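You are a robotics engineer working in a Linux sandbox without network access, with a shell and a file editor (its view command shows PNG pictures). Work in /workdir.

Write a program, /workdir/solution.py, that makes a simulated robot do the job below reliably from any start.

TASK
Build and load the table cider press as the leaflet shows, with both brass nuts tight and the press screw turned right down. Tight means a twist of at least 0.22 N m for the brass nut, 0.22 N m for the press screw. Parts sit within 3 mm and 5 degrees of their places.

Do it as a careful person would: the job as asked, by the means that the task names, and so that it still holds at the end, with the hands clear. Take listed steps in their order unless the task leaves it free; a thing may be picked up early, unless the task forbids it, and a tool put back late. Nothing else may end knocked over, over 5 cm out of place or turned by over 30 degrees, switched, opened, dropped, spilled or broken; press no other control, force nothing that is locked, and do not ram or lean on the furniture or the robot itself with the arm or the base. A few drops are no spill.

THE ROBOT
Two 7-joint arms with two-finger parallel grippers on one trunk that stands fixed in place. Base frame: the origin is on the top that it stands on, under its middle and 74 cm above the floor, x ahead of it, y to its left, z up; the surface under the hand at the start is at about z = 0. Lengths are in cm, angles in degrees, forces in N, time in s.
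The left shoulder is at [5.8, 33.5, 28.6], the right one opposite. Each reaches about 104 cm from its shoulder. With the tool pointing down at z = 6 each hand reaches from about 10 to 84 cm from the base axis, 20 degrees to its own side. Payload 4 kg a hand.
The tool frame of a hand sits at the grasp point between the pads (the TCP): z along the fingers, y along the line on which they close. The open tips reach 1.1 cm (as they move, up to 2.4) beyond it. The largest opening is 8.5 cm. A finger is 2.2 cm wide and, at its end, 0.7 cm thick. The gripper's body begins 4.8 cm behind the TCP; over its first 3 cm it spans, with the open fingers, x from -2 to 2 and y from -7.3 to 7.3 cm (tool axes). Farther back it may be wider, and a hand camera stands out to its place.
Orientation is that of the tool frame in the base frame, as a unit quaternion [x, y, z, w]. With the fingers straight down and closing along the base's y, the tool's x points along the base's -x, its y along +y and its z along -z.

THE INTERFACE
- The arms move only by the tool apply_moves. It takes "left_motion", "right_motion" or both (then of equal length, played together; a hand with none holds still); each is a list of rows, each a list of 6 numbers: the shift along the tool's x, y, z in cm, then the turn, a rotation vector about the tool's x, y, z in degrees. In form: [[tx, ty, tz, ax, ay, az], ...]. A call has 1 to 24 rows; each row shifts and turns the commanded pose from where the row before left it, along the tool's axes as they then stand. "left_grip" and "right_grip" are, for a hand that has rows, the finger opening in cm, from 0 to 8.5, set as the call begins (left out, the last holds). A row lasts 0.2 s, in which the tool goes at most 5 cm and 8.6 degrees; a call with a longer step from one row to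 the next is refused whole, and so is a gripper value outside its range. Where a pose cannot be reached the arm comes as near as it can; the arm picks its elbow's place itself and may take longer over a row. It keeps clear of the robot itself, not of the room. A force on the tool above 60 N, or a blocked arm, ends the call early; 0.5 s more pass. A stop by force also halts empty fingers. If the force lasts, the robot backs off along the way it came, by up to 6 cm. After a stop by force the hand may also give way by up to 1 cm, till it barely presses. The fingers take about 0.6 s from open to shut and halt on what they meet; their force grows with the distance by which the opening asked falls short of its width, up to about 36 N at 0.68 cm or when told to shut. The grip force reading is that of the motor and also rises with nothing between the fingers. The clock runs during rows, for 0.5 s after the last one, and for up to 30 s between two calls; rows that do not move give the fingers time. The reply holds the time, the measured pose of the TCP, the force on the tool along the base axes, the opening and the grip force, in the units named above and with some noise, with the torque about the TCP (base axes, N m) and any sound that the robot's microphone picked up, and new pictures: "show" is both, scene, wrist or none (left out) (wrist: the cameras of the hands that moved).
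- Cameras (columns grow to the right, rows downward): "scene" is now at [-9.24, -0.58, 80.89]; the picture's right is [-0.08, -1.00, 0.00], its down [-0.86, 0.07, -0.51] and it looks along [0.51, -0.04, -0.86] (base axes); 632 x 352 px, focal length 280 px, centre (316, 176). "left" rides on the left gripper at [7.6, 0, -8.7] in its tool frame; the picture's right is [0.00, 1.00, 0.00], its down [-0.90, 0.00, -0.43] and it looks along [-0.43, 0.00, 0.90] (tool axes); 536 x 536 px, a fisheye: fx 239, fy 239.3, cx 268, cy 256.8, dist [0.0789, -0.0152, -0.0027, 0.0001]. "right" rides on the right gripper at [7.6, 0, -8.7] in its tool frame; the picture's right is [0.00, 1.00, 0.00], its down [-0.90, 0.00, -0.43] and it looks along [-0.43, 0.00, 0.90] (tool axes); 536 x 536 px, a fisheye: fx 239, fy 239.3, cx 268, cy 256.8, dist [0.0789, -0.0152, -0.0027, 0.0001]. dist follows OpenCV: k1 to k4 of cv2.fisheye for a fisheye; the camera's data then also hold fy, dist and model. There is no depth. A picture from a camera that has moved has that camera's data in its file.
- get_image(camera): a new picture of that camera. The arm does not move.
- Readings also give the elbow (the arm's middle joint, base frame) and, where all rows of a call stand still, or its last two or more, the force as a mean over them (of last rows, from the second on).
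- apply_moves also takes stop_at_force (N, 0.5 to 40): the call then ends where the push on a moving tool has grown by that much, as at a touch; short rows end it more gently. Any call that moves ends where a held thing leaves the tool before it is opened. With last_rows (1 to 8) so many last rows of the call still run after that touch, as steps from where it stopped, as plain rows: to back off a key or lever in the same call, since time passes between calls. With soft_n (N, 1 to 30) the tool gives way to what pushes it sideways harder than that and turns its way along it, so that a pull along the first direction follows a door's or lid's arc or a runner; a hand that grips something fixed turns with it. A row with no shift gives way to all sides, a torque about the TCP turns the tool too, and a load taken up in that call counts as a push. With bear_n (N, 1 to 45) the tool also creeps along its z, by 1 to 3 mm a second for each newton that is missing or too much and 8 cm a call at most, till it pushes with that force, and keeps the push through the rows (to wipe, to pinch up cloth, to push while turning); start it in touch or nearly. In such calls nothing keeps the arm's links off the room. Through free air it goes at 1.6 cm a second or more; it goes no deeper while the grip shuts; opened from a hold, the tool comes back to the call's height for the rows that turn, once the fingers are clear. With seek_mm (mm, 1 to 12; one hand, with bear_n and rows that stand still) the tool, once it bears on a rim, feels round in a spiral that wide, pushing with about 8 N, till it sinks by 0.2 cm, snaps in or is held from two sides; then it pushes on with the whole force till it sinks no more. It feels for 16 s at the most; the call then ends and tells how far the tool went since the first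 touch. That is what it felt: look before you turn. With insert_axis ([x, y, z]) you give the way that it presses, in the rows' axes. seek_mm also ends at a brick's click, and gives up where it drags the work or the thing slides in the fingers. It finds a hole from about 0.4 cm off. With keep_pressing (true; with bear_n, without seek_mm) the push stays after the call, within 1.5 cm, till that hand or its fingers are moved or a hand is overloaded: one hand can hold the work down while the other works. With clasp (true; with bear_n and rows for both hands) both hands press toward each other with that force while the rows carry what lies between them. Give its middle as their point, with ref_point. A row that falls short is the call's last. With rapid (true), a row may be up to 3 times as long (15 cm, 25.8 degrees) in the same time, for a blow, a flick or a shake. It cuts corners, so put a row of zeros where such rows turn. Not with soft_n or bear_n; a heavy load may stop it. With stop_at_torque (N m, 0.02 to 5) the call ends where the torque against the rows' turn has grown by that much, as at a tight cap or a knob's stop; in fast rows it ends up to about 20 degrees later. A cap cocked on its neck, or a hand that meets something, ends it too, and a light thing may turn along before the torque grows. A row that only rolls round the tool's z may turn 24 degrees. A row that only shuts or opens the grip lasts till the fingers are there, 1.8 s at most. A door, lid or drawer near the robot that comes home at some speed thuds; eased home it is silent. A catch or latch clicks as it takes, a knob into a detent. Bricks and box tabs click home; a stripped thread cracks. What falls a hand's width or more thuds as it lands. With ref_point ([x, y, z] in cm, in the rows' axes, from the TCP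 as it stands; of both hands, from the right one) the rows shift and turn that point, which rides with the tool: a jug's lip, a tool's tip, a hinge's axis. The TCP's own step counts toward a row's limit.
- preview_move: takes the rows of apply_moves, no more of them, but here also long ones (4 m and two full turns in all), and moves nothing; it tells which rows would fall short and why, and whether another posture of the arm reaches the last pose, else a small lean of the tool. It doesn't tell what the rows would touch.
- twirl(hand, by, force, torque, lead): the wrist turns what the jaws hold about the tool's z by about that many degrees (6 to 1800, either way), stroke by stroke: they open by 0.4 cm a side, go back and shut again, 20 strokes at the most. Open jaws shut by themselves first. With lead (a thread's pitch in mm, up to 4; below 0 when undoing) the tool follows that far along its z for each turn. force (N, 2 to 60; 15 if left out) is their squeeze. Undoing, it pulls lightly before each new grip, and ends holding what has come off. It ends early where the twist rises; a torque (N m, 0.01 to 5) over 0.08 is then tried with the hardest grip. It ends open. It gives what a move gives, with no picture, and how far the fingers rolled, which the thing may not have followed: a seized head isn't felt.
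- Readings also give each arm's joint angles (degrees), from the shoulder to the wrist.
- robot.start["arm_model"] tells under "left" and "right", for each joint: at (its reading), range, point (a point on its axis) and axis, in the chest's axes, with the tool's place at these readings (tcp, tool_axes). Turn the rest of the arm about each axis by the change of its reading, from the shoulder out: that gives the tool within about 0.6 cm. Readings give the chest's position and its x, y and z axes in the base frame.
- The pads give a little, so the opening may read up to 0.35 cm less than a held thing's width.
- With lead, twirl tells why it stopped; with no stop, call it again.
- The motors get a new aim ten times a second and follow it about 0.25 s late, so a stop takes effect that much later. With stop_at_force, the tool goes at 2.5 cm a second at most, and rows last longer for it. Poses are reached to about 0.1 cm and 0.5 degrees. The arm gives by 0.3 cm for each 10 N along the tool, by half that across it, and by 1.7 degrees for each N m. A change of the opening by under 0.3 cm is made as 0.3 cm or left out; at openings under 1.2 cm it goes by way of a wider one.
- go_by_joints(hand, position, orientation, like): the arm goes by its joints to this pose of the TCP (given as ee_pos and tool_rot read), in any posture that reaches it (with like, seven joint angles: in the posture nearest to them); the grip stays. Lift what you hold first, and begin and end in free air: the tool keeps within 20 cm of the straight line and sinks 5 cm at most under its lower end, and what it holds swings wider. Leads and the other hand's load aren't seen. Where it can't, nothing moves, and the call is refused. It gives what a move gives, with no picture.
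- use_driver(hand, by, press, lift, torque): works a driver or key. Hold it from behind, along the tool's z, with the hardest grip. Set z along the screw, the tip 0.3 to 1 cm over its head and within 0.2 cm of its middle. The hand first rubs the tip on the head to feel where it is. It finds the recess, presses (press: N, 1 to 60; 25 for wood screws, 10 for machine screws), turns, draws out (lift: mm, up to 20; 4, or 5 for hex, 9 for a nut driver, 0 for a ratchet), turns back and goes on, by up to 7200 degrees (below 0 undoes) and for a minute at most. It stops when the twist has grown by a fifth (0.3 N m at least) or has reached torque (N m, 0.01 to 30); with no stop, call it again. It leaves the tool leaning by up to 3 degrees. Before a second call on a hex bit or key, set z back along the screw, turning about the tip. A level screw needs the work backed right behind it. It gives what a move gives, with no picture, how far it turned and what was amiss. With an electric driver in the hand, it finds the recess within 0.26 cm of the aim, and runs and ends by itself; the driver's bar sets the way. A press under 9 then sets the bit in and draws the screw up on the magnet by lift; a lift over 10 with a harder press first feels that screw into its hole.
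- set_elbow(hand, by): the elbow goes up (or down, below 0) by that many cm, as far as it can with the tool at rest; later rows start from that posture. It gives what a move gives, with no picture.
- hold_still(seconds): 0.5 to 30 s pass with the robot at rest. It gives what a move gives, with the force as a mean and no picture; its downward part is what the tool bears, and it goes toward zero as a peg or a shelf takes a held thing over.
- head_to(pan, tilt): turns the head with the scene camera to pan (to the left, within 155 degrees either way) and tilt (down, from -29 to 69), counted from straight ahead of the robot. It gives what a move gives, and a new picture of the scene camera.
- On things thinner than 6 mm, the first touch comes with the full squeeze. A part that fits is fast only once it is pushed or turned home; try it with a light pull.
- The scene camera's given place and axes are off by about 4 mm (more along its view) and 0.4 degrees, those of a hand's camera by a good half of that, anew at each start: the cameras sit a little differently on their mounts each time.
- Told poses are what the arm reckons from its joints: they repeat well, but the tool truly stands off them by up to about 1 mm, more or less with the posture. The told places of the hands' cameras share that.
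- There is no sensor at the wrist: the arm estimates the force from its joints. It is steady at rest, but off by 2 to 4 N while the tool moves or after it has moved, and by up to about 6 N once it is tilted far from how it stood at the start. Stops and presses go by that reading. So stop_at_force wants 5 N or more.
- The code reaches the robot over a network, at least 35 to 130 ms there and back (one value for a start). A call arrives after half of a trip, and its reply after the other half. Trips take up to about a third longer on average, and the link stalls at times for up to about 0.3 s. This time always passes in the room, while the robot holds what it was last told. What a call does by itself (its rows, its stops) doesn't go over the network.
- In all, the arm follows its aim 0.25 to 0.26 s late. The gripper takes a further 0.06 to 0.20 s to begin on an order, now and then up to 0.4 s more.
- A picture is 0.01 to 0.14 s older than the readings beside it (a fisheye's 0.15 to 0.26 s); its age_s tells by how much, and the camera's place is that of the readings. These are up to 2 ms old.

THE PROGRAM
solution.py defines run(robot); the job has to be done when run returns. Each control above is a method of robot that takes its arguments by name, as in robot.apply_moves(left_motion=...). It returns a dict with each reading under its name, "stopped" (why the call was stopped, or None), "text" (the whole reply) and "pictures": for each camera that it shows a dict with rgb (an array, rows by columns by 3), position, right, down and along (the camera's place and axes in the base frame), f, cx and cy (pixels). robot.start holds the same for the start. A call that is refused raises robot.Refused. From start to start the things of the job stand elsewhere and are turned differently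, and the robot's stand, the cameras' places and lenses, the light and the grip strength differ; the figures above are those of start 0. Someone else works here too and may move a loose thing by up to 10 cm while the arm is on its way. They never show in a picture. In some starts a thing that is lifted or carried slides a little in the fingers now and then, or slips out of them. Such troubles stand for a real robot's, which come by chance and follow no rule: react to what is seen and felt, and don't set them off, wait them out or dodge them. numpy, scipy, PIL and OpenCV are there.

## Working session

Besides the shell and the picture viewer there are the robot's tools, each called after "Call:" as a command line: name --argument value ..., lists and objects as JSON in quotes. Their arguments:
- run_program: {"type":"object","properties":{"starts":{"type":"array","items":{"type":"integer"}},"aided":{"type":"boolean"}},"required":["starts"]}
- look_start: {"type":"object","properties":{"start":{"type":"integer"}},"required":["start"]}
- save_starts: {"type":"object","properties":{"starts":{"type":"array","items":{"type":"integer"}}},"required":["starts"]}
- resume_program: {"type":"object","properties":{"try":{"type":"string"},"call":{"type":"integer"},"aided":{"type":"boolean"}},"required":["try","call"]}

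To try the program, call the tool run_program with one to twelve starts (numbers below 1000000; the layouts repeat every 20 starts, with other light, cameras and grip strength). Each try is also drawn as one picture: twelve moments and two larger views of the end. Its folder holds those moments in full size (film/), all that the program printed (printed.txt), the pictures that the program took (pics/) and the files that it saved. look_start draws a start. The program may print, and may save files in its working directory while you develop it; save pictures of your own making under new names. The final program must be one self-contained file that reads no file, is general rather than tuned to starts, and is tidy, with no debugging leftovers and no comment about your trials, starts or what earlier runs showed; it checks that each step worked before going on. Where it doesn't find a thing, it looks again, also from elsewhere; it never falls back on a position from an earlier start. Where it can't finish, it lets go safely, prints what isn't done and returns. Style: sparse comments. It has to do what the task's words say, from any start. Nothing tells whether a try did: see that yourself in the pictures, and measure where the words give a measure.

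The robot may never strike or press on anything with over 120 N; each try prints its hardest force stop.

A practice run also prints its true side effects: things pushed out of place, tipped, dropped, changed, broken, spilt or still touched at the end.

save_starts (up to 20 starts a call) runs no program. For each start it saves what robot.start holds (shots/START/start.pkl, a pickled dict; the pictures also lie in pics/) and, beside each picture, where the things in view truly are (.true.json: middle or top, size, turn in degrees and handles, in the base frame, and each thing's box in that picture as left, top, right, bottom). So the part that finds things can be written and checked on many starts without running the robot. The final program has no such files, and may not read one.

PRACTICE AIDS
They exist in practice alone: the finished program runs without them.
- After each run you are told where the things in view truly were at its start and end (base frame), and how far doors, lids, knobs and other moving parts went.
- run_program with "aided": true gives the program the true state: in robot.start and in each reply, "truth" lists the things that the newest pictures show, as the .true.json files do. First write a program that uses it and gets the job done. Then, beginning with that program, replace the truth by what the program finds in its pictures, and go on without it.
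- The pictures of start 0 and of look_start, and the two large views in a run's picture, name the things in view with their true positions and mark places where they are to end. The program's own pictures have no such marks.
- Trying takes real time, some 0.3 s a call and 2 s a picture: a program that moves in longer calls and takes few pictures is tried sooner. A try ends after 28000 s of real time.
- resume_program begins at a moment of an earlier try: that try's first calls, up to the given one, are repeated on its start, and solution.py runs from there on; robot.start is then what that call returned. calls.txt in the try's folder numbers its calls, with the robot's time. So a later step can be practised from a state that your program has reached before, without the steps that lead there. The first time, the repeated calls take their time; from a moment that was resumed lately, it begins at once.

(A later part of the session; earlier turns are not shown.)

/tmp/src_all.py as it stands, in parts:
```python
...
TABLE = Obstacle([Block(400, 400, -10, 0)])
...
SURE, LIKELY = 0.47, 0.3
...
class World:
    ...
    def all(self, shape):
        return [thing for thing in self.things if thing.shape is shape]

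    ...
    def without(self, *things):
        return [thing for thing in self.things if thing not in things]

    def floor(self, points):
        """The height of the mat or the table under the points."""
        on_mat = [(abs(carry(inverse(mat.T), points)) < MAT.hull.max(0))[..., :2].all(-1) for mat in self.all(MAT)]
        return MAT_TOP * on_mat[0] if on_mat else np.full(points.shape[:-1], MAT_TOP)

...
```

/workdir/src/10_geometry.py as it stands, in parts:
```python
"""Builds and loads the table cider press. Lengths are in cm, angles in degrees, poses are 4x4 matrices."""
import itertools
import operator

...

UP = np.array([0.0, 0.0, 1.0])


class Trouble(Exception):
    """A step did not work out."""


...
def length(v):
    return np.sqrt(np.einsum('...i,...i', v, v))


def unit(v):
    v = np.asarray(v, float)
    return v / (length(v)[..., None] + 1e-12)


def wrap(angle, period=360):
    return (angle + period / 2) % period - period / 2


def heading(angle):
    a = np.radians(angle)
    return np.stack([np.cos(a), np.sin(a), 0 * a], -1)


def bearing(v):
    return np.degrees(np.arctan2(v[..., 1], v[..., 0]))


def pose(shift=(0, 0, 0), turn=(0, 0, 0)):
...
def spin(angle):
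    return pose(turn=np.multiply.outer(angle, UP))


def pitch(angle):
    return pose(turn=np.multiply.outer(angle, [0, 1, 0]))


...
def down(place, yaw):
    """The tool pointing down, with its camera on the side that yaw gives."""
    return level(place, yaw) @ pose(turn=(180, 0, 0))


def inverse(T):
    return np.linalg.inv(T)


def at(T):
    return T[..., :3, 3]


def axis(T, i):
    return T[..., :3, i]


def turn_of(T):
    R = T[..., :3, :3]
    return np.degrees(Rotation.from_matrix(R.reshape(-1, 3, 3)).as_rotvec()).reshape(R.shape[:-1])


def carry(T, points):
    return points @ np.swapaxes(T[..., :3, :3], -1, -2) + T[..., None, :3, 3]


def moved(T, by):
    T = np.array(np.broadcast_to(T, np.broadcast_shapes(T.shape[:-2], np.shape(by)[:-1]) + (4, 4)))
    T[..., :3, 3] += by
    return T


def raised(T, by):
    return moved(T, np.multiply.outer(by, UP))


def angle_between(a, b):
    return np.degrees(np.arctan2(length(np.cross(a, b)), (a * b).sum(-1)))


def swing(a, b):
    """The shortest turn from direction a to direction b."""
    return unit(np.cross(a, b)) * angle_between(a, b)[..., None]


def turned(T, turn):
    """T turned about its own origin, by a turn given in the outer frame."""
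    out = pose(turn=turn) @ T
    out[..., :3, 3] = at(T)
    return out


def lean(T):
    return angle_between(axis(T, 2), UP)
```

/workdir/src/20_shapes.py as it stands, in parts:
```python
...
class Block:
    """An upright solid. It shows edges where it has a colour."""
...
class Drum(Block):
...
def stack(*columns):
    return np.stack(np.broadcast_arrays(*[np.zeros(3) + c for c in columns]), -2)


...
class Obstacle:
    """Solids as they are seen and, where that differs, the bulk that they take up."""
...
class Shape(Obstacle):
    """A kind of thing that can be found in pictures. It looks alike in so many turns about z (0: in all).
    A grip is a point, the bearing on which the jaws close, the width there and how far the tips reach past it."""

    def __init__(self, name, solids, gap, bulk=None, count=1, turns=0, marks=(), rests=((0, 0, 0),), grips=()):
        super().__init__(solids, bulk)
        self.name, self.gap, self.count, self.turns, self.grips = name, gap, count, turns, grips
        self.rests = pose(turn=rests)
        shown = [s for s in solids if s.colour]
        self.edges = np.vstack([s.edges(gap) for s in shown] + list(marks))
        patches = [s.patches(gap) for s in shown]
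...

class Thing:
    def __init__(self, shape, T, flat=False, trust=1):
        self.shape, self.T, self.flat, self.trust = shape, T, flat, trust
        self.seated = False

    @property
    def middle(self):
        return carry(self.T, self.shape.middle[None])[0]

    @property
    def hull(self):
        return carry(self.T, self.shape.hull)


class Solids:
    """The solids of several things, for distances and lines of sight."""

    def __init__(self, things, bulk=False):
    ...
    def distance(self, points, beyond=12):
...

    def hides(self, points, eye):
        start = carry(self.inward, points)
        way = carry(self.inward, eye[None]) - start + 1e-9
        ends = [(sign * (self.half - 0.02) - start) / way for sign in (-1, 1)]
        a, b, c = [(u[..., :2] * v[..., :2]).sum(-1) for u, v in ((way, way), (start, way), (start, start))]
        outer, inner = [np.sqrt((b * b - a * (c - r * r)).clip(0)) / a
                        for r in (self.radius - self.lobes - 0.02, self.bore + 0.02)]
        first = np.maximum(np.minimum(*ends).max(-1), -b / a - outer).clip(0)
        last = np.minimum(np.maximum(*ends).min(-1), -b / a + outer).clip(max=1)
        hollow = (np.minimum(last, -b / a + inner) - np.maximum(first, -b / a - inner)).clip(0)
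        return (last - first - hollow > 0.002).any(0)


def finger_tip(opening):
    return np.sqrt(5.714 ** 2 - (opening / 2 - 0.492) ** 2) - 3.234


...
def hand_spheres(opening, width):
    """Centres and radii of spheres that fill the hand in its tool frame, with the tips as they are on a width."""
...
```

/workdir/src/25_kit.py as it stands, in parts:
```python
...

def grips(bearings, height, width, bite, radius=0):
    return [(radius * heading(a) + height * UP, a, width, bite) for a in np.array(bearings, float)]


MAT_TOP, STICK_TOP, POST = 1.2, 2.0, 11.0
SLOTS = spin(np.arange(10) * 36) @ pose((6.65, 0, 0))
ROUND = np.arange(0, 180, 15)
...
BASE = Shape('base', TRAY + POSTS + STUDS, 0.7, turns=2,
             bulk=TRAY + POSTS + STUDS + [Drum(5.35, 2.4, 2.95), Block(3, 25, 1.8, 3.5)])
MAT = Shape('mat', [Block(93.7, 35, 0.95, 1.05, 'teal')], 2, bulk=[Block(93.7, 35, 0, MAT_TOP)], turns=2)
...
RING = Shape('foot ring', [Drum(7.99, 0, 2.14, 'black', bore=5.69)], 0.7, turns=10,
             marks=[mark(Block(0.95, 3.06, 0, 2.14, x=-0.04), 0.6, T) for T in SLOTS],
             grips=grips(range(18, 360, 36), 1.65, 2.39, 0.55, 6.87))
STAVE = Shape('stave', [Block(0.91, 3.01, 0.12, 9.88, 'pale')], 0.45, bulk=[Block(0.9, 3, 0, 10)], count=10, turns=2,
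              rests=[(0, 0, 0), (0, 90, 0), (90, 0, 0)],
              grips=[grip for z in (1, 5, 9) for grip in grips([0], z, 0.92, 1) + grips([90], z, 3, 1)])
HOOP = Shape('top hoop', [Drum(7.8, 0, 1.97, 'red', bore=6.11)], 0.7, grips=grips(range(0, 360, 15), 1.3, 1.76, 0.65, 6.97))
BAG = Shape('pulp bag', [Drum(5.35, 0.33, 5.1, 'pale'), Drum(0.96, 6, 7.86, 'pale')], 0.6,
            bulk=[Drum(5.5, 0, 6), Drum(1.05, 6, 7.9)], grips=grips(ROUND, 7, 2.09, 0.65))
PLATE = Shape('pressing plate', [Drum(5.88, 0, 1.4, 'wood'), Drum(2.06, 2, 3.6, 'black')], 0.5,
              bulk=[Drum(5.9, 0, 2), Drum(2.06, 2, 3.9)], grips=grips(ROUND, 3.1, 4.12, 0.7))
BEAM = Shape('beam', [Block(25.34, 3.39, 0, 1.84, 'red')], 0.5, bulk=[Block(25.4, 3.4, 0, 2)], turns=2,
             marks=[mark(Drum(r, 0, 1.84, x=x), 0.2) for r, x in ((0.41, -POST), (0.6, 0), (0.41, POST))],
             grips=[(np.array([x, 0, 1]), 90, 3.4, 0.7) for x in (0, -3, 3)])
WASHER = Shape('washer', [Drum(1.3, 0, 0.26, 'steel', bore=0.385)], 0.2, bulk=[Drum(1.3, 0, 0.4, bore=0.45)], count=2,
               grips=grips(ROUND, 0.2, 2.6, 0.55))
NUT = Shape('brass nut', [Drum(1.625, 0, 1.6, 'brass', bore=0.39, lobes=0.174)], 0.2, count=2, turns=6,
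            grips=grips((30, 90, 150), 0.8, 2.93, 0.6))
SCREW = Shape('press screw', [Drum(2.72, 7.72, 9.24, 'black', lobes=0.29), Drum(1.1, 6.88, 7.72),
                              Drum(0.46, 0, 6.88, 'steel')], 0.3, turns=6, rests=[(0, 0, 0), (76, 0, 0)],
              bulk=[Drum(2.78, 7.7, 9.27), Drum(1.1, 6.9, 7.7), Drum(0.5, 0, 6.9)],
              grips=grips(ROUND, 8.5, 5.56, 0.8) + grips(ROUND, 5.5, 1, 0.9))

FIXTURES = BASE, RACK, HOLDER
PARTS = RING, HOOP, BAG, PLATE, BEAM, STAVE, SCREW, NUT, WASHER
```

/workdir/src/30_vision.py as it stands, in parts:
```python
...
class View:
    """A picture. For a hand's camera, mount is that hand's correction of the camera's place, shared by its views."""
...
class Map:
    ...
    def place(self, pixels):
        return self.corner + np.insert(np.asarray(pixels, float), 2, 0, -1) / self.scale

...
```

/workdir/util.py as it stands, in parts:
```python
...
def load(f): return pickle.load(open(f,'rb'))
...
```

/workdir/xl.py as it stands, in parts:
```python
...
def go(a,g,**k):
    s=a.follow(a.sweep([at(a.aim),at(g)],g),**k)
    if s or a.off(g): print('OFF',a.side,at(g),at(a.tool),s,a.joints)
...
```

```bash
cd /workdir && cp -r src old/src1 && python3 - <<'EOF'
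import re
def sub(f,a,b,n=1):
    s=open(f).read(); assert s.count(a)>=1,(f,a); open(f,'w').write(s.replace(a,b) if n==0 else s.replace(a,b,n))
g='src/10_geometry.py'
sub(g,'import itertools\n','import collections\nimport functools\nimport itertools\n')
sub(g,'''    """A step did not work out."""
''','''    """A step did not work out. What stands round the place, if one is given, may have changed."""

    def __init__(self, what, place=None):
        super().__init__(what)
        self.place = place
''')
sub(g,'UP = np.array([0.0, 0.0, 1.0])\n','UP = np.array([0.0, 0.0, 1.0])\nFLAT = 1 - UP\n')
open(g,'a').write('''

def between(a, b):
    turn = turn_of(b @ inverse(a))
    share = np.linspace(0, 1, int(max(length(at(b) - at(a)), length(turn) / 2)) + 2)[:, None]
    return moved(turned(a, share * turn), share * (at(b) - at(a)))


def mesh(*ranges):
    return np.array(list(itertools.product(*ranges)), float)

''')
s='src/20_shapes.py'
sub(s,'''class Thing:
    def __init__(self, shape, T, flat=False, trust=1):
        self.shape, self.T, self.flat, self.trust = shape, T, flat, trust
        self.seated = False
''','''class Thing:
    """A shape at a pose. It moves along with what it is on: another thing or a hand."""

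    def __init__(self, shape, T, flat=False, trust=1, on=None):
        self.shape, self.local, self.flat, self.trust, self.on = shape, T, flat, trust, on

    @property
    def T(self):
        return self.on.T @ self.local if self.on else self.local

    @T.setter
    def T(self, T):
        self.local = inverse(self.on.T) @ T if self.on else T

    def attach(self, on):
        self.on, self.T = on, self.T
''')
sub(s,"A grip is a point, the bearing on which the jaws close, the width there and how far the tips reach past it.",
      "A grip is a point, the bearing on which the jaws close, the width, how far the tips reach past it and a cost.")
sub(s,'''    def hides(self, points, eye):''','''    def gaps(self, poses, spheres):
        return self.distance(carry(poses, spheres[:, :3])) - spheres[:, 3]

    def hides(self, points, eye):''')
k='src/25_kit.py'
sub(k,'''def grips(bearings, height, width, bite, radius=0):
    return [(radius * heading(a) + height * UP, a, width, bite) for a in np.array(bearings, float)]''',
'''def grips(bearings, height, width, bite, radius=0, cost=0):
    return [(radius * heading(a) + height * UP, a, width, bite, cost) for a in np.array(bearings, float)]''')
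sub(k,'''grips=[grip for z in (1, 5, 9) for grip in grips([0], z, 0.92, 1) + grips([90], z, 3, 1)])''',
'''grips=[(z * UP, a, width, 1, z == 5) for z in (1, 5, 9) for a, width in ((0, 0.92), (90, 3))])''')
sub(k,"90, 3.4, 0.7) for x in (0, -3, 3)]","90, 3.4, 0.7, abs(x)) for x in (0, -3, 3)]")
sub(k,"grips(ROUND, 5.5, 1, 0.9))","grips(ROUND, 5.5, 1, 0.9, cost=3))")
sub(k,'''PARTS = RING, HOOP, BAG, PLATE, BEAM, STAVE, SCREW, NUT, WASHER
''','''PARTS = RING, HOOP, BAG, PLATE, BEAM, STAVE, SCREW, NUT, WASHER

# A step names the part, what takes it and where, how far above that it enters and from how high it may be let go.
Step = collections.namedtuple('Step', 'shape on places turns entry drop')
STEPS = [Step(RING, BASE, [pose(2.4 * UP)], 10, 1.5, 0.8),
         Step(STAVE, RING, SLOTS, 2, 2.2, 0.6),
         Step(HOOP, RING, [pose(8.7 * UP)], 1, 1.3, 0.2),
         Step(BAG, BASE, [pose(2.95 * UP)], 24, 10.15, 0.2),
         Step(PLATE, HOOP, [pose(-2.15 * UP)], 24, 4.15, 0.2),
         Step(BEAM, BASE, [pose(15.6 * UP)], 2, 4.5, 0.2),
         Step(WASHER, BASE, pose([(-POST, 0, 17.6), (POST, 0, 17.6)]), 24, 2.5, 1.1),
         Step(NUT, BASE, pose([(-POST, 0, 18.7), (POST, 0, 18.7)]), 24, 1.4, 0.2),
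         Step(SCREW, BEAM, [pose(-1.8 * UP)], 24, 3.8, 1.1)]

# The pitch (mm) of a thread, and the least that a part travels on it till it is tight.
THREADS = {NUT: (1.25, 0.5), SCREW: (1.5, 0.6)}
TORQUE = 0.33


def alike(shape, turns):
    poses = list(spin(np.arange(turns) * 360 / turns))
    return poses + [T @ pose(10 * UP, (180, 0, 0)) for T in poses if shape is STAVE]
''')
sub(k,"Step(HOOP, RING, [pose(8.7 * UP)], 1,","Step(HOOP, RING, [pose(8.7 * UP)], 24,")
EOF
cat > src/50_arm.py <<'EOF'


# ---------------------------------------------------------------- arms

STILL = np.zeros(6)
TOUCH = 6.5
CAMERA = np.array([7.6, 0, -8.7])


class Arm:
    """One arm with its hand. T is the tool's measured pose, and every move is reckoned from it."""

    def __init__(self, robot, side):
        self.robot, self.side, self.reading = robot, side, robot.start
        self.mount, self.load, self.width = np.zeros(6), None, 0
        model = robot.start['arm_model'][side]
        points = np.vstack([model['point'], model['tcp']]) + robot.start['chest position']
        axes, links = np.array(model['axis']), np.diff(points[[1, 3, 5, 7]], axis=0)
        self.shoulder = np.r_[points[0, :2], points[1, 2]]
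        self.upper, self.fore, self.hand = length(links)
        self.sense = np.sign([axes[0, 2], 1, 1, 1, axes[4] @ links[1], 1, axes[6] @ links[2]])
        self.park = self.upright(self.shoulder + [24, 20 * np.sign(self.shoulder[1]), 9], 0)

    @property
    def T(self):
        turn = Rotation.from_quat(self.reading[self.side + '_tool_rot']).as_rotvec(degrees=True)
        return pose(self.reading[self.side + '_ee_pos'], turn)

    @property
    def opening(self):
        return self.reading[self.side + '_opening']

    @property
    def roll(self):
        return self.reading[self.side + '_joint angles'][6]

    @property
    def holding(self):
        return self.load is not None and self.opening > self.width - 0.55

    def posture(self, T):
        """Joint angles with the elbow on top, and how far (cm) the pose lies inside the arm's reach."""
        z = axis(T, 2)
        span = at(T) - self.hand * z - self.shoulder
        far, out = length(span), heading(bearing(span))
        reach = np.clip(far, self.upper - self.fore + 0.1, self.upper + self.fore - 0.1)
        bend = np.arccos((reach ** 2 - self.upper ** 2 - self.fore ** 2) / (2 * self.upper * self.fore))
        rise = np.radians(angle_between(span, UP)) - np.arcsin(self.fore * np.sin(bend) / reach)
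        fore = np.sin(rise + bend)[..., None] * out + np.cos(rise + bend)[..., None] * UP
        hinge, wrist = np.cross(UP, out), unit(np.cross(fore, z))

        def round_about(a, b, c):
            return np.degrees(np.arctan2((np.cross(a, b) * c).sum(-1), (a * b).sum(-1)))

        q = np.stack([bearing(span), np.degrees(rise), 0 * far, np.degrees(bend), round_about(hinge, wrist, fore),
                      angle_between(fore, z), round_about(-wrist, axis(T, 1), z)], -1)
        by_mast = self.shoulder + out * np.clip(-out @ self.shoulder, 0, length(span * FLAT))[..., None]
        room = np.min([far - 25.5, self.upper + self.fore - 1.2 - far, length(span * FLAT) - 12,
                       (112 - q[..., 5]) / 4, (q[..., 5] - 10) / 4, (135 - abs(q[..., 4])) / 4,
                       (125 - abs(q[..., 0])) / 4, length(by_mast * FLAT) - 11], 0)
        return q * self.sense, room

    def effort(self, T, rise=0):
        """What it costs to work at these poses and so far above them, and the last joint's angle there."""
        (q, room), (higher, room_above) = self.posture(T), self.posture(raised(T, rise))
        room, roll = np.minimum(room, room_above), np.maximum(abs(q[..., 6]), abs(higher[..., 6]))
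        tilt = 180 - lean(T)
        cost = 0.04 * tilt + 0.3 * (4 - room).clip(0) + 0.03 * (roll - 125).clip(0)
        return np.where((room > 0) & (roll < 155) & (tilt < 56), cost, np.inf), q[..., 6]

    def upright(self, place, roll):
        """The tool pointing down at a place, with the last joint at an angle."""
        return down(place, self.posture(down(place, 0))[0][6] - roll)

    def inward(self, T):
        """The level direction in which the wrist comes to the middle of its reach."""
        span = (at(T) - self.hand * axis(T, 2) - self.shoulder) * FLAT
        return unit(span) * np.sign(42 - length(span))[..., None]

    def sweep(self, places, goal):
        """Poses along a line of places; the tool turns between the second and the last but one of them, the
        way round that keeps the last joint off its stops."""
        start = self.T
        leans = [swing(-UP, axis(T, 2)) for T in (start, goal)]
        yaws = [bearing(axis(turned(T, -s), 0)) for T, s in zip((start, goal), leans)]
        q0, q1 = self.posture(start)[0], self.posture(goal)[0]
        q0[6] = self.roll + wrap(q0[6] - self.roll)
        change = (q1 - q0) * self.sense
        expected = change[0] - change[6]
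        yaw = expected + wrap(yaws[1] - yaws[0] - expected)
        places = np.array(places)
        gaps = length(np.diff(places, axis=0))
        share = np.r_[0, gaps[1:-1] + 1e-3, 0]
        share /= share.sum()
        cost = np.maximum(gaps, share * (abs(yaw) + length(leans[1] - leans[0])) / 4) + 1e-6
        knots = np.r_[0, np.cumsum(cost)]
        s = np.unique(np.r_[np.linspace(0, knots[-1], int(knots[-1] / 1.5) + 2), knots])
        part = np.interp(s, knots, np.r_[0, np.cumsum(share)])
        line = np.stack([np.interp(s, knots, c) for c in places.T], -1)
        return turned(down(line, yaws[0] + part * yaw), leans[0] + part[:, None] * (leans[1] - leans[0]))

    def call(self, control, **options):
        self.reading = getattr(self.robot, control)(**options)
        if self.load and not self.holding:
            raise Trouble(f'the {self.load.shape.name} slipped out', self.load.middle)
        return self.reading['stopped']

    def send(self, rows, grip=None, **options):
        options[self.side + '_motion'] = np.array(rows, float).tolist()
        if grip is not None:
            options[self.side + '_grip'] = float(np.clip(grip, 0, 8.5))
        return self.call('apply_moves', **options)

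    def follow(self, path, step, grip=None, **options):
        """Runs along the poses, slower at the ends and round corners. Tells why, if it was stopped on the way."""
        steps = inverse(path[:-1]) @ path[1:]
        turns, shifts = turn_of(steps), length(at(steps))
        spans = np.maximum(shifts / step, length(turns) / 8.2) + 1e-9
        knots = np.r_[0, np.cumsum(spans)]
        if step > 1:
            ways, kept = np.diff(at(path), axis=0), shifts > 0.01
            bends = knots[1:][kept][:-1][angle_between(ways[kept][:-1], ways[kept][1:]) > 30]
            away = abs(knots[1:] - spans / 2 - np.r_[0, bends, knots[-1]][:, None]).min(0)
            knots = np.r_[0, np.cumsum(spans / np.minimum(0.3 + 0.6 * away, 1))]
        s = np.linspace(0, knots[-1], int(knots[-1]) + 2)
        i = np.minimum(np.searchsorted(knots, s, 'right') - 1, len(steps) - 1)
        part = ((s - knots[i]) / (knots[i + 1] - knots[i]))[:, None]
        poses = path[i] @ pose(at(steps)[i] * part, turns[i] * part)
        steps = inverse(poses[:-1]) @ poses[1:]
        rows = np.hstack([at(steps), turn_of(steps)])
        for first in range(0, len(rows), 24):
            stopped = self.send(rows[first:first + 24], grip, **options)
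            if stopped:
                return stopped
        return None

    def line(self, goal, step=3, **options):
        return self.follow(between(self.T, goal), step, **options)

    def feel(self, goal, step):
        """Goes to the goal unless something is in the way; a stop counts once it comes twice at one place."""
        for _ in range(4):
            before = at(self.T)
            if not self.line(goal, step, stop_at_force=TOUCH):
                return True
            if length(at(self.T) - before) < 0.12 or length(at(self.T) - at(goal)) < 0.3:
                break
            step = min(step, 0.2)
        return False

    def off(self, goal):
        error = inverse(goal) @ self.T
        return max(length(at(error)), length(turn_of(error)) / 5)

    def grip(self, opening):
        self.send([STILL], opening)

    def look(self):
        self.send([STILL] * 2, show='wrist')
        return View(self.reading['pictures'][self.side], self.mount, self.T, self.opening)

    def mind_elbow(self):
        q = self.posture(self.T)[0] * self.sense
        wanted = self.shoulder + self.upper * axis(spin(q[0]) @ pitch(q[1]), 2)
        if length(wanted - self.reading[self.side + '_elbow']) > 7:
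            self.call('set_elbow', hand=self.side, by=20)

    def spheres(self, opening):
        """The hand and what it holds."""
        hand = hand_spheres(opening, min(opening, self.opening))
        if not self.load:
            return hand
        return np.vstack([hand, np.insert(carry(self.load.local, self.load.shape.hull), 3, 0, 1)])
EOF
cat > src/60_plan.py <<'EOF'


# ---------------------------------------------------------------- planning

PITCHES = np.array([0, 12, -12, 24, -24, 36, -36, 45, -45, 52, -52])
RISES = np.array([0, 0.2, 0.4, 0.6, 0.8, 1.1, 1.6, 2.3, 3.2, 4.3, 5.5, 7, 9, 11, 13])
HOVER = 5
IDLE_ARM = Obstacle([Drum(9, -3, 50)])
Plan = collections.namedtuple('Plan', 'cost arm grasp seat')


class Seat(Thing):
    """A pose that a part is to take, in the press or on a free spot."""

    def __init__(self, shape, T, on=None, entry=0, drop=0.2, cost=0):
        super().__init__(shape, T, on=on)
        self.entry, self.drop, self.cost = entry, drop, cost
        self.above = 11.5 if shape is STAVE and on else entry + 3.5


class Grasp:
    """A thing's pose in the tool frame, and the width between the jaws."""

    def __init__(self, thing, hold, width, cost=0):
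        self.thing, self.hold, self.width, self.cost = thing, hold, width, cost

    def tool(self, T=None):
        return (self.thing.T if T is None else T) @ inverse(self.hold)


def tightness(gaps, radii):
    cost = 0.3 * (1 - gaps / (0.8 + 0.5 * radii)).clip(0) ** 2
    return np.where(gaps > 0.1 * radii, cost, np.inf).sum(-1)


class Planner:
    def __init__(self, world, arms):
        self.world, self.arms = world, arms
        self.unseen, self.failed = [Thing(Obstacle([Block(400, 400, 0, 26)]), pose())], []

    def obstacles(self, arm, *but):
        idle = [Thing(IDLE_ARM, pose(at(other.park))) for other in self.arms if other is not arm]
        return Solids(self.world.without(arm.load, *but) + idle + self.unseen, bulk=True)

    def seats(self, step):
        """The places of a step that are still open, in every turn that the part may have."""
        anchor, base = self.world.all(step.on)[0], self.world.all(BASE)[0]
        filled = [thing.middle for thing in self.world.seated(step.shape)]
        seats = [Seat(step.shape, T @ turn, anchor, step.entry, step.drop)
                 for T in step.places for turn in alike(step.shape, step.turns)]
        for seat in seats:
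            by_post = abs(carry(inverse(base.T), seat.middle[None])[0, 1]) < 2
            seat.cost = 4 * (step.shape is STAVE and not by_post)
        return [seat for seat in seats if all(length(seat.middle - place) > 2.5 for place in filled)]

    def spots(self, thing, stood):
        """Roomy places on the mat where a thing can be set down: upright, or else in the way it stood."""
        shape, mat = thing.shape, self.world.all(MAT)[0]
        if shape is SCREW and lean(stood) < 45:
            return [Seat(shape, stood, entry=4, drop=1.1)]
        places = carry(mat.T, mesh(range(-42, 43, 3), range(-12, 13, 3), [MAT_TOP]))
        others = Solids(self.world.without(thing, mat, *self.world.all(TABLE)), bulk=True)
        room = others.distance(places + UP / 2, 25) - shape.size
        costs = np.where(room > 1, 0.4 * (8 - room).clip(0) + 0.02 * length(places - thing.middle), np.inf)
        ways = [(T, 0) for T in alike(shape, 1) if shape is not SCREW] + [(stood, 8)] * bool(lean(stood) > 45)
        seats = []
        while np.isfinite(costs.min()) and len(seats) < 72 * len(ways):
            best = costs.argmin()
            for (T, cost), yaw in itertools.product(ways, range(0, 360, 30)):
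                hull = carry(spin(yaw) @ T, shape.hull)
                foot = (hull.min(0) + hull.max(0)) / 2 * FLAT + hull.min(0) * UP
                seats.append(Seat(shape, moved(spin(yaw) @ T, places[best] - foot), cost=cost + costs[best]))
            costs[length(places - places[best]) < 7] = np.inf
        return seats

    def grasps(self, thing):
        for point, angle, width, bite, cost in thing.shape.grips:
            site, across = carry(thing.T, point[None])[0], thing.T[:3, :3] @ heading(angle)
            for y in [across, -across] * bool(abs(across[2]) < 0.3):
                frame, z, tip = pose(site), unit(y * y[2] - UP), finger_tip(width)
                frame[:3, :3] = np.column_stack([np.cross(y, z), y, z])
                tools = frame @ pitch(PITCHES) @ pose((bite - tip) * UP)
                corners = carry(tools, mesh((-1.15, 1.15), (-width / 2 - 1.2, width / 2 + 1.2), [tip]))
                lifts = (self.world.floor(corners) + 0.13 - corners[..., 2]).max(-1).clip(0)
                for tool in raised(tools, lifts)[corners[..., 2].min(-1) + lifts < site[2] - 0.15]:
                    hold = inverse(tool) @ thing.T
                    unseen = carry(hold, thing.shape.middle[None])[0, 0] < -1.5
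                    tried = sum(length(at(T) - at(tool)) < 1 and length(turn_of(inverse(T) @ tool)) < 20
                                for T in self.failed)
                    yield Grasp(thing, hold, width, cost + 3 * abs(y[2]) + 1.5 * unseen + 3 * tried)

    def jaws(self, grasp, T, around, drop=0):
        """The cost, the opening and the height at which the hand best comes to or leaves a thing at a pose."""
        line, itself = raised(grasp.tool(T), RISES), Solids([Thing(grasp.thing.shape, T)], bulk=True)
        shut = around.gaps(line, hand_spheres(grasp.width, grasp.width))
        choices = [(np.inf, grasp.width + 0.9, 0)]
        for gap, cost in (1.8, 0), (0.9, 0.6):
            hand = hand_spheres(grasp.width + gap, grasp.width)
            if itself.gaps(line, hand).min() > 0 and choices[-1][0] > cost:
                gaps = np.minimum.accumulate(np.minimum(shut, around.gaps(line, hand))[::-1])[::-1]
                costs = (cost + tightness(gaps, hand[:, 3]) + 1.5 * RISES)[RISES <= drop]
                choices.append((costs.min(), grasp.width + gap, RISES[costs.argmin()]))
        return min(choices)

    def best(self, grasps, seats, arms, working):
        """The cheapest way to bring one of the things to one of the seats, or None."""
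        if not grasps or not seats:
            return None
        holds = np.array([inverse(grasp.hold) for grasp in grasps])
        starts, ends = np.array([grasp.thing.T for grasp in grasps]) @ holds, np.array([seat.T for seat in seats])
        i, j = np.nonzero(axis(holds, 2) @ ends[:, 2, :3].T < -0.55)
        basic = np.array([grasp.cost + 6 * (grasp.thing.trust < SURE) for grasp in grasps])[i] + \
            np.array([seat.cost for seat in seats])[j]
        costs = []
        for arm in arms:
            (taking, first), (leaving, last) = arm.effort(starts, HOVER), arm.effort(ends[j] @ holds[i], seats[0].above)
            taking = np.zeros(1) if arm.load else taking + 0.003 * abs(first - arm.roll)
            costs.append(basic + taking[i] + leaving + 0.003 * abs(last - first[i]) + (arm is not working))
        around = functools.lru_cache(None)(self.obstacles)

        @functools.lru_cache(None)
        def take(arm, grasp):
            return 0 if arm.load else self.jaws(grasp, grasp.thing.T, around(arm, grasp.thing))[0]

        best, costs = Plan(np.inf, None, None, None), np.array(costs)
        for a, k in zip(*np.unravel_index(np.argsort(costs, None), costs.shape)):
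            cost, arm, grasp, seat = costs[a, k], arms[a], grasps[i[k]], seats[j[k]]
            if cost >= best.cost - 0.3:
                break
            cost += take(arm, grasp)
            if cost < best.cost - 0.3:
                cost += self.jaws(grasp, seat.T, around(arm, grasp.thing), seat.drop)[0]
                if cost < best.cost:
                    best = Plan(cost, arm, grasp, seat)
        return best if best.arm else None

    def fetch(self, step, things, arms, working):
        """A plan that seats one of the things or, failing that, sets one down where it is easier to take."""
        grasps = {thing: list(self.grasps(thing)) for thing in things}
        plan = self.best(sum(grasps.values(), []), self.seats(step), arms, working)
        if plan and plan.grasp.thing.trust >= SURE:
            return plan
        detours = [self.best(grasps[thing], self.spots(thing, thing.T), arms, working) for thing in things
                   if thing.trust >= SURE or not plan]
        return min(filter(None, detours), key=operator.attrgetter('cost'), default=plan)

    def vantage(self, arm, poses, costs):
        """The cheapest of the poses that is free and in reach, and its cost."""
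        effort, roll = arm.effort(poses)
        costs, around = costs + effort + 0.004 * abs(roll - arm.roll), self.obstacles(arm)
        for i in np.argsort(costs)[:np.isfinite(costs).sum()]:
            if around.gaps(poses[i], arm.spheres(8.5)).min() > 2:
                return poses[i], costs[i]
        return None, np.inf

    def outlook(self, arm, place, height):
        """A pose from which the hand's camera looks down on a place."""
        yaw, tilt, back, rise = mesh(range(0, 360, 30), (0, 15, 30), (0, 6, 12, 18, 26, 34), (0, 5, 10, 16)).T
        eyes = place * FLAT + np.outer(height + rise, UP) + np.outer(back, arm.inward(down(place, 0)))
        poses = down(eyes, yaw) @ pitch(tilt) @ pose(-CAMERA)
        return self.vantage(arm, poses, 0.15 * (back + rise) + 0.04 * angle_between(place - eyes, axis(poses, 2)))

    def peek(self, arm, tool):
        """A pose above a grasp that clears all loose things, with the camera over the grasp if that can be."""
        rise, back, pull = mesh((4, 7, 10, 14, 19, 25), (7, 3, 0, -4), (0, 6, 12)).T
        shifts = np.outer(rise, UP) - np.outer(back, unit(axis(tool, 0) * FLAT)) + np.outer(pull, arm.inward(tool))
        poses = moved(tool, shifts + HOVER * UP)
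        costs = 0.1 * (rise + pull - back) + 0.5 * (15.5 - at(poses)[:, 2]).clip(0)
        return self.vantage(arm, poses, costs)[0]

    def route(self, arm, goal, opening):
        """Up, across and down again, as low as keeps clear of everything."""
        ends, spheres, around = np.array([arm.T, goal]), arm.spheres(opening), self.obstacles(arm)
        hang = (at(ends)[:, 2:] - carry(ends, spheres[:, :3])[..., 2] + spheres[:, 3]).max()
        near = np.minimum(around.gaps(ends, spheres).min(-1) - 0.2, 0.05)
        across = np.diff(at(ends), axis=0)[0] * FLAT
        heights = [0] * bool(length(across) < 13) + [13.5, 17, 20.5, 24, 29, 34]
        best = -1, None
        for height, bow in sorted(mesh(heights, (0, 10, -10, 20, -20)).tolist(), key=lambda c: c[0] + 0.6 * abs(c[1])):
            tops = []
            for end in ends:
                top = raised(end, max(height + hang, at(ends)[:, 2].max() * (height == 0), at(end)[2]) - at(end)[2])
                pulled = moved(top, np.outer(range(0, 30, 2), arm.inward(top)))
                tops.append(at(pulled[np.argmax(arm.posture(pulled)[1] > min(0.3, arm.posture(end)[1] - 0.01))]))
            middle = (tops[0] + tops[1]) / 2 + bow * unit(np.cross(UP, across))
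            path = arm.sweep([at(ends[0]), tops[0], middle, tops[1], at(goal)], goal)
            spare = (arm.posture(path)[1] + 0.7 - min(0, arm.posture(ends[0])[1])).min()
            if spare > best[0]:
                away = length((at(path) - at(ends)[:, None]) * FLAT)
                turn = length(turn_of(inverse(ends)[:, None] @ path))
                margin = np.minimum((near[:, None] + 0.4 * away + 0.04 * turn).min(0), 2)
                spare = min(spare, (around.gaps(path, spheres).min(-1) - margin).min())
                if spare >= 0:
                    return path
                best = max(best, (spare, path), key=operator.itemgetter(0))
        if best[1] is None:
            raise Trouble('no free way for the hand')
        return best[1]
EOF
```

```text
(no output)
```

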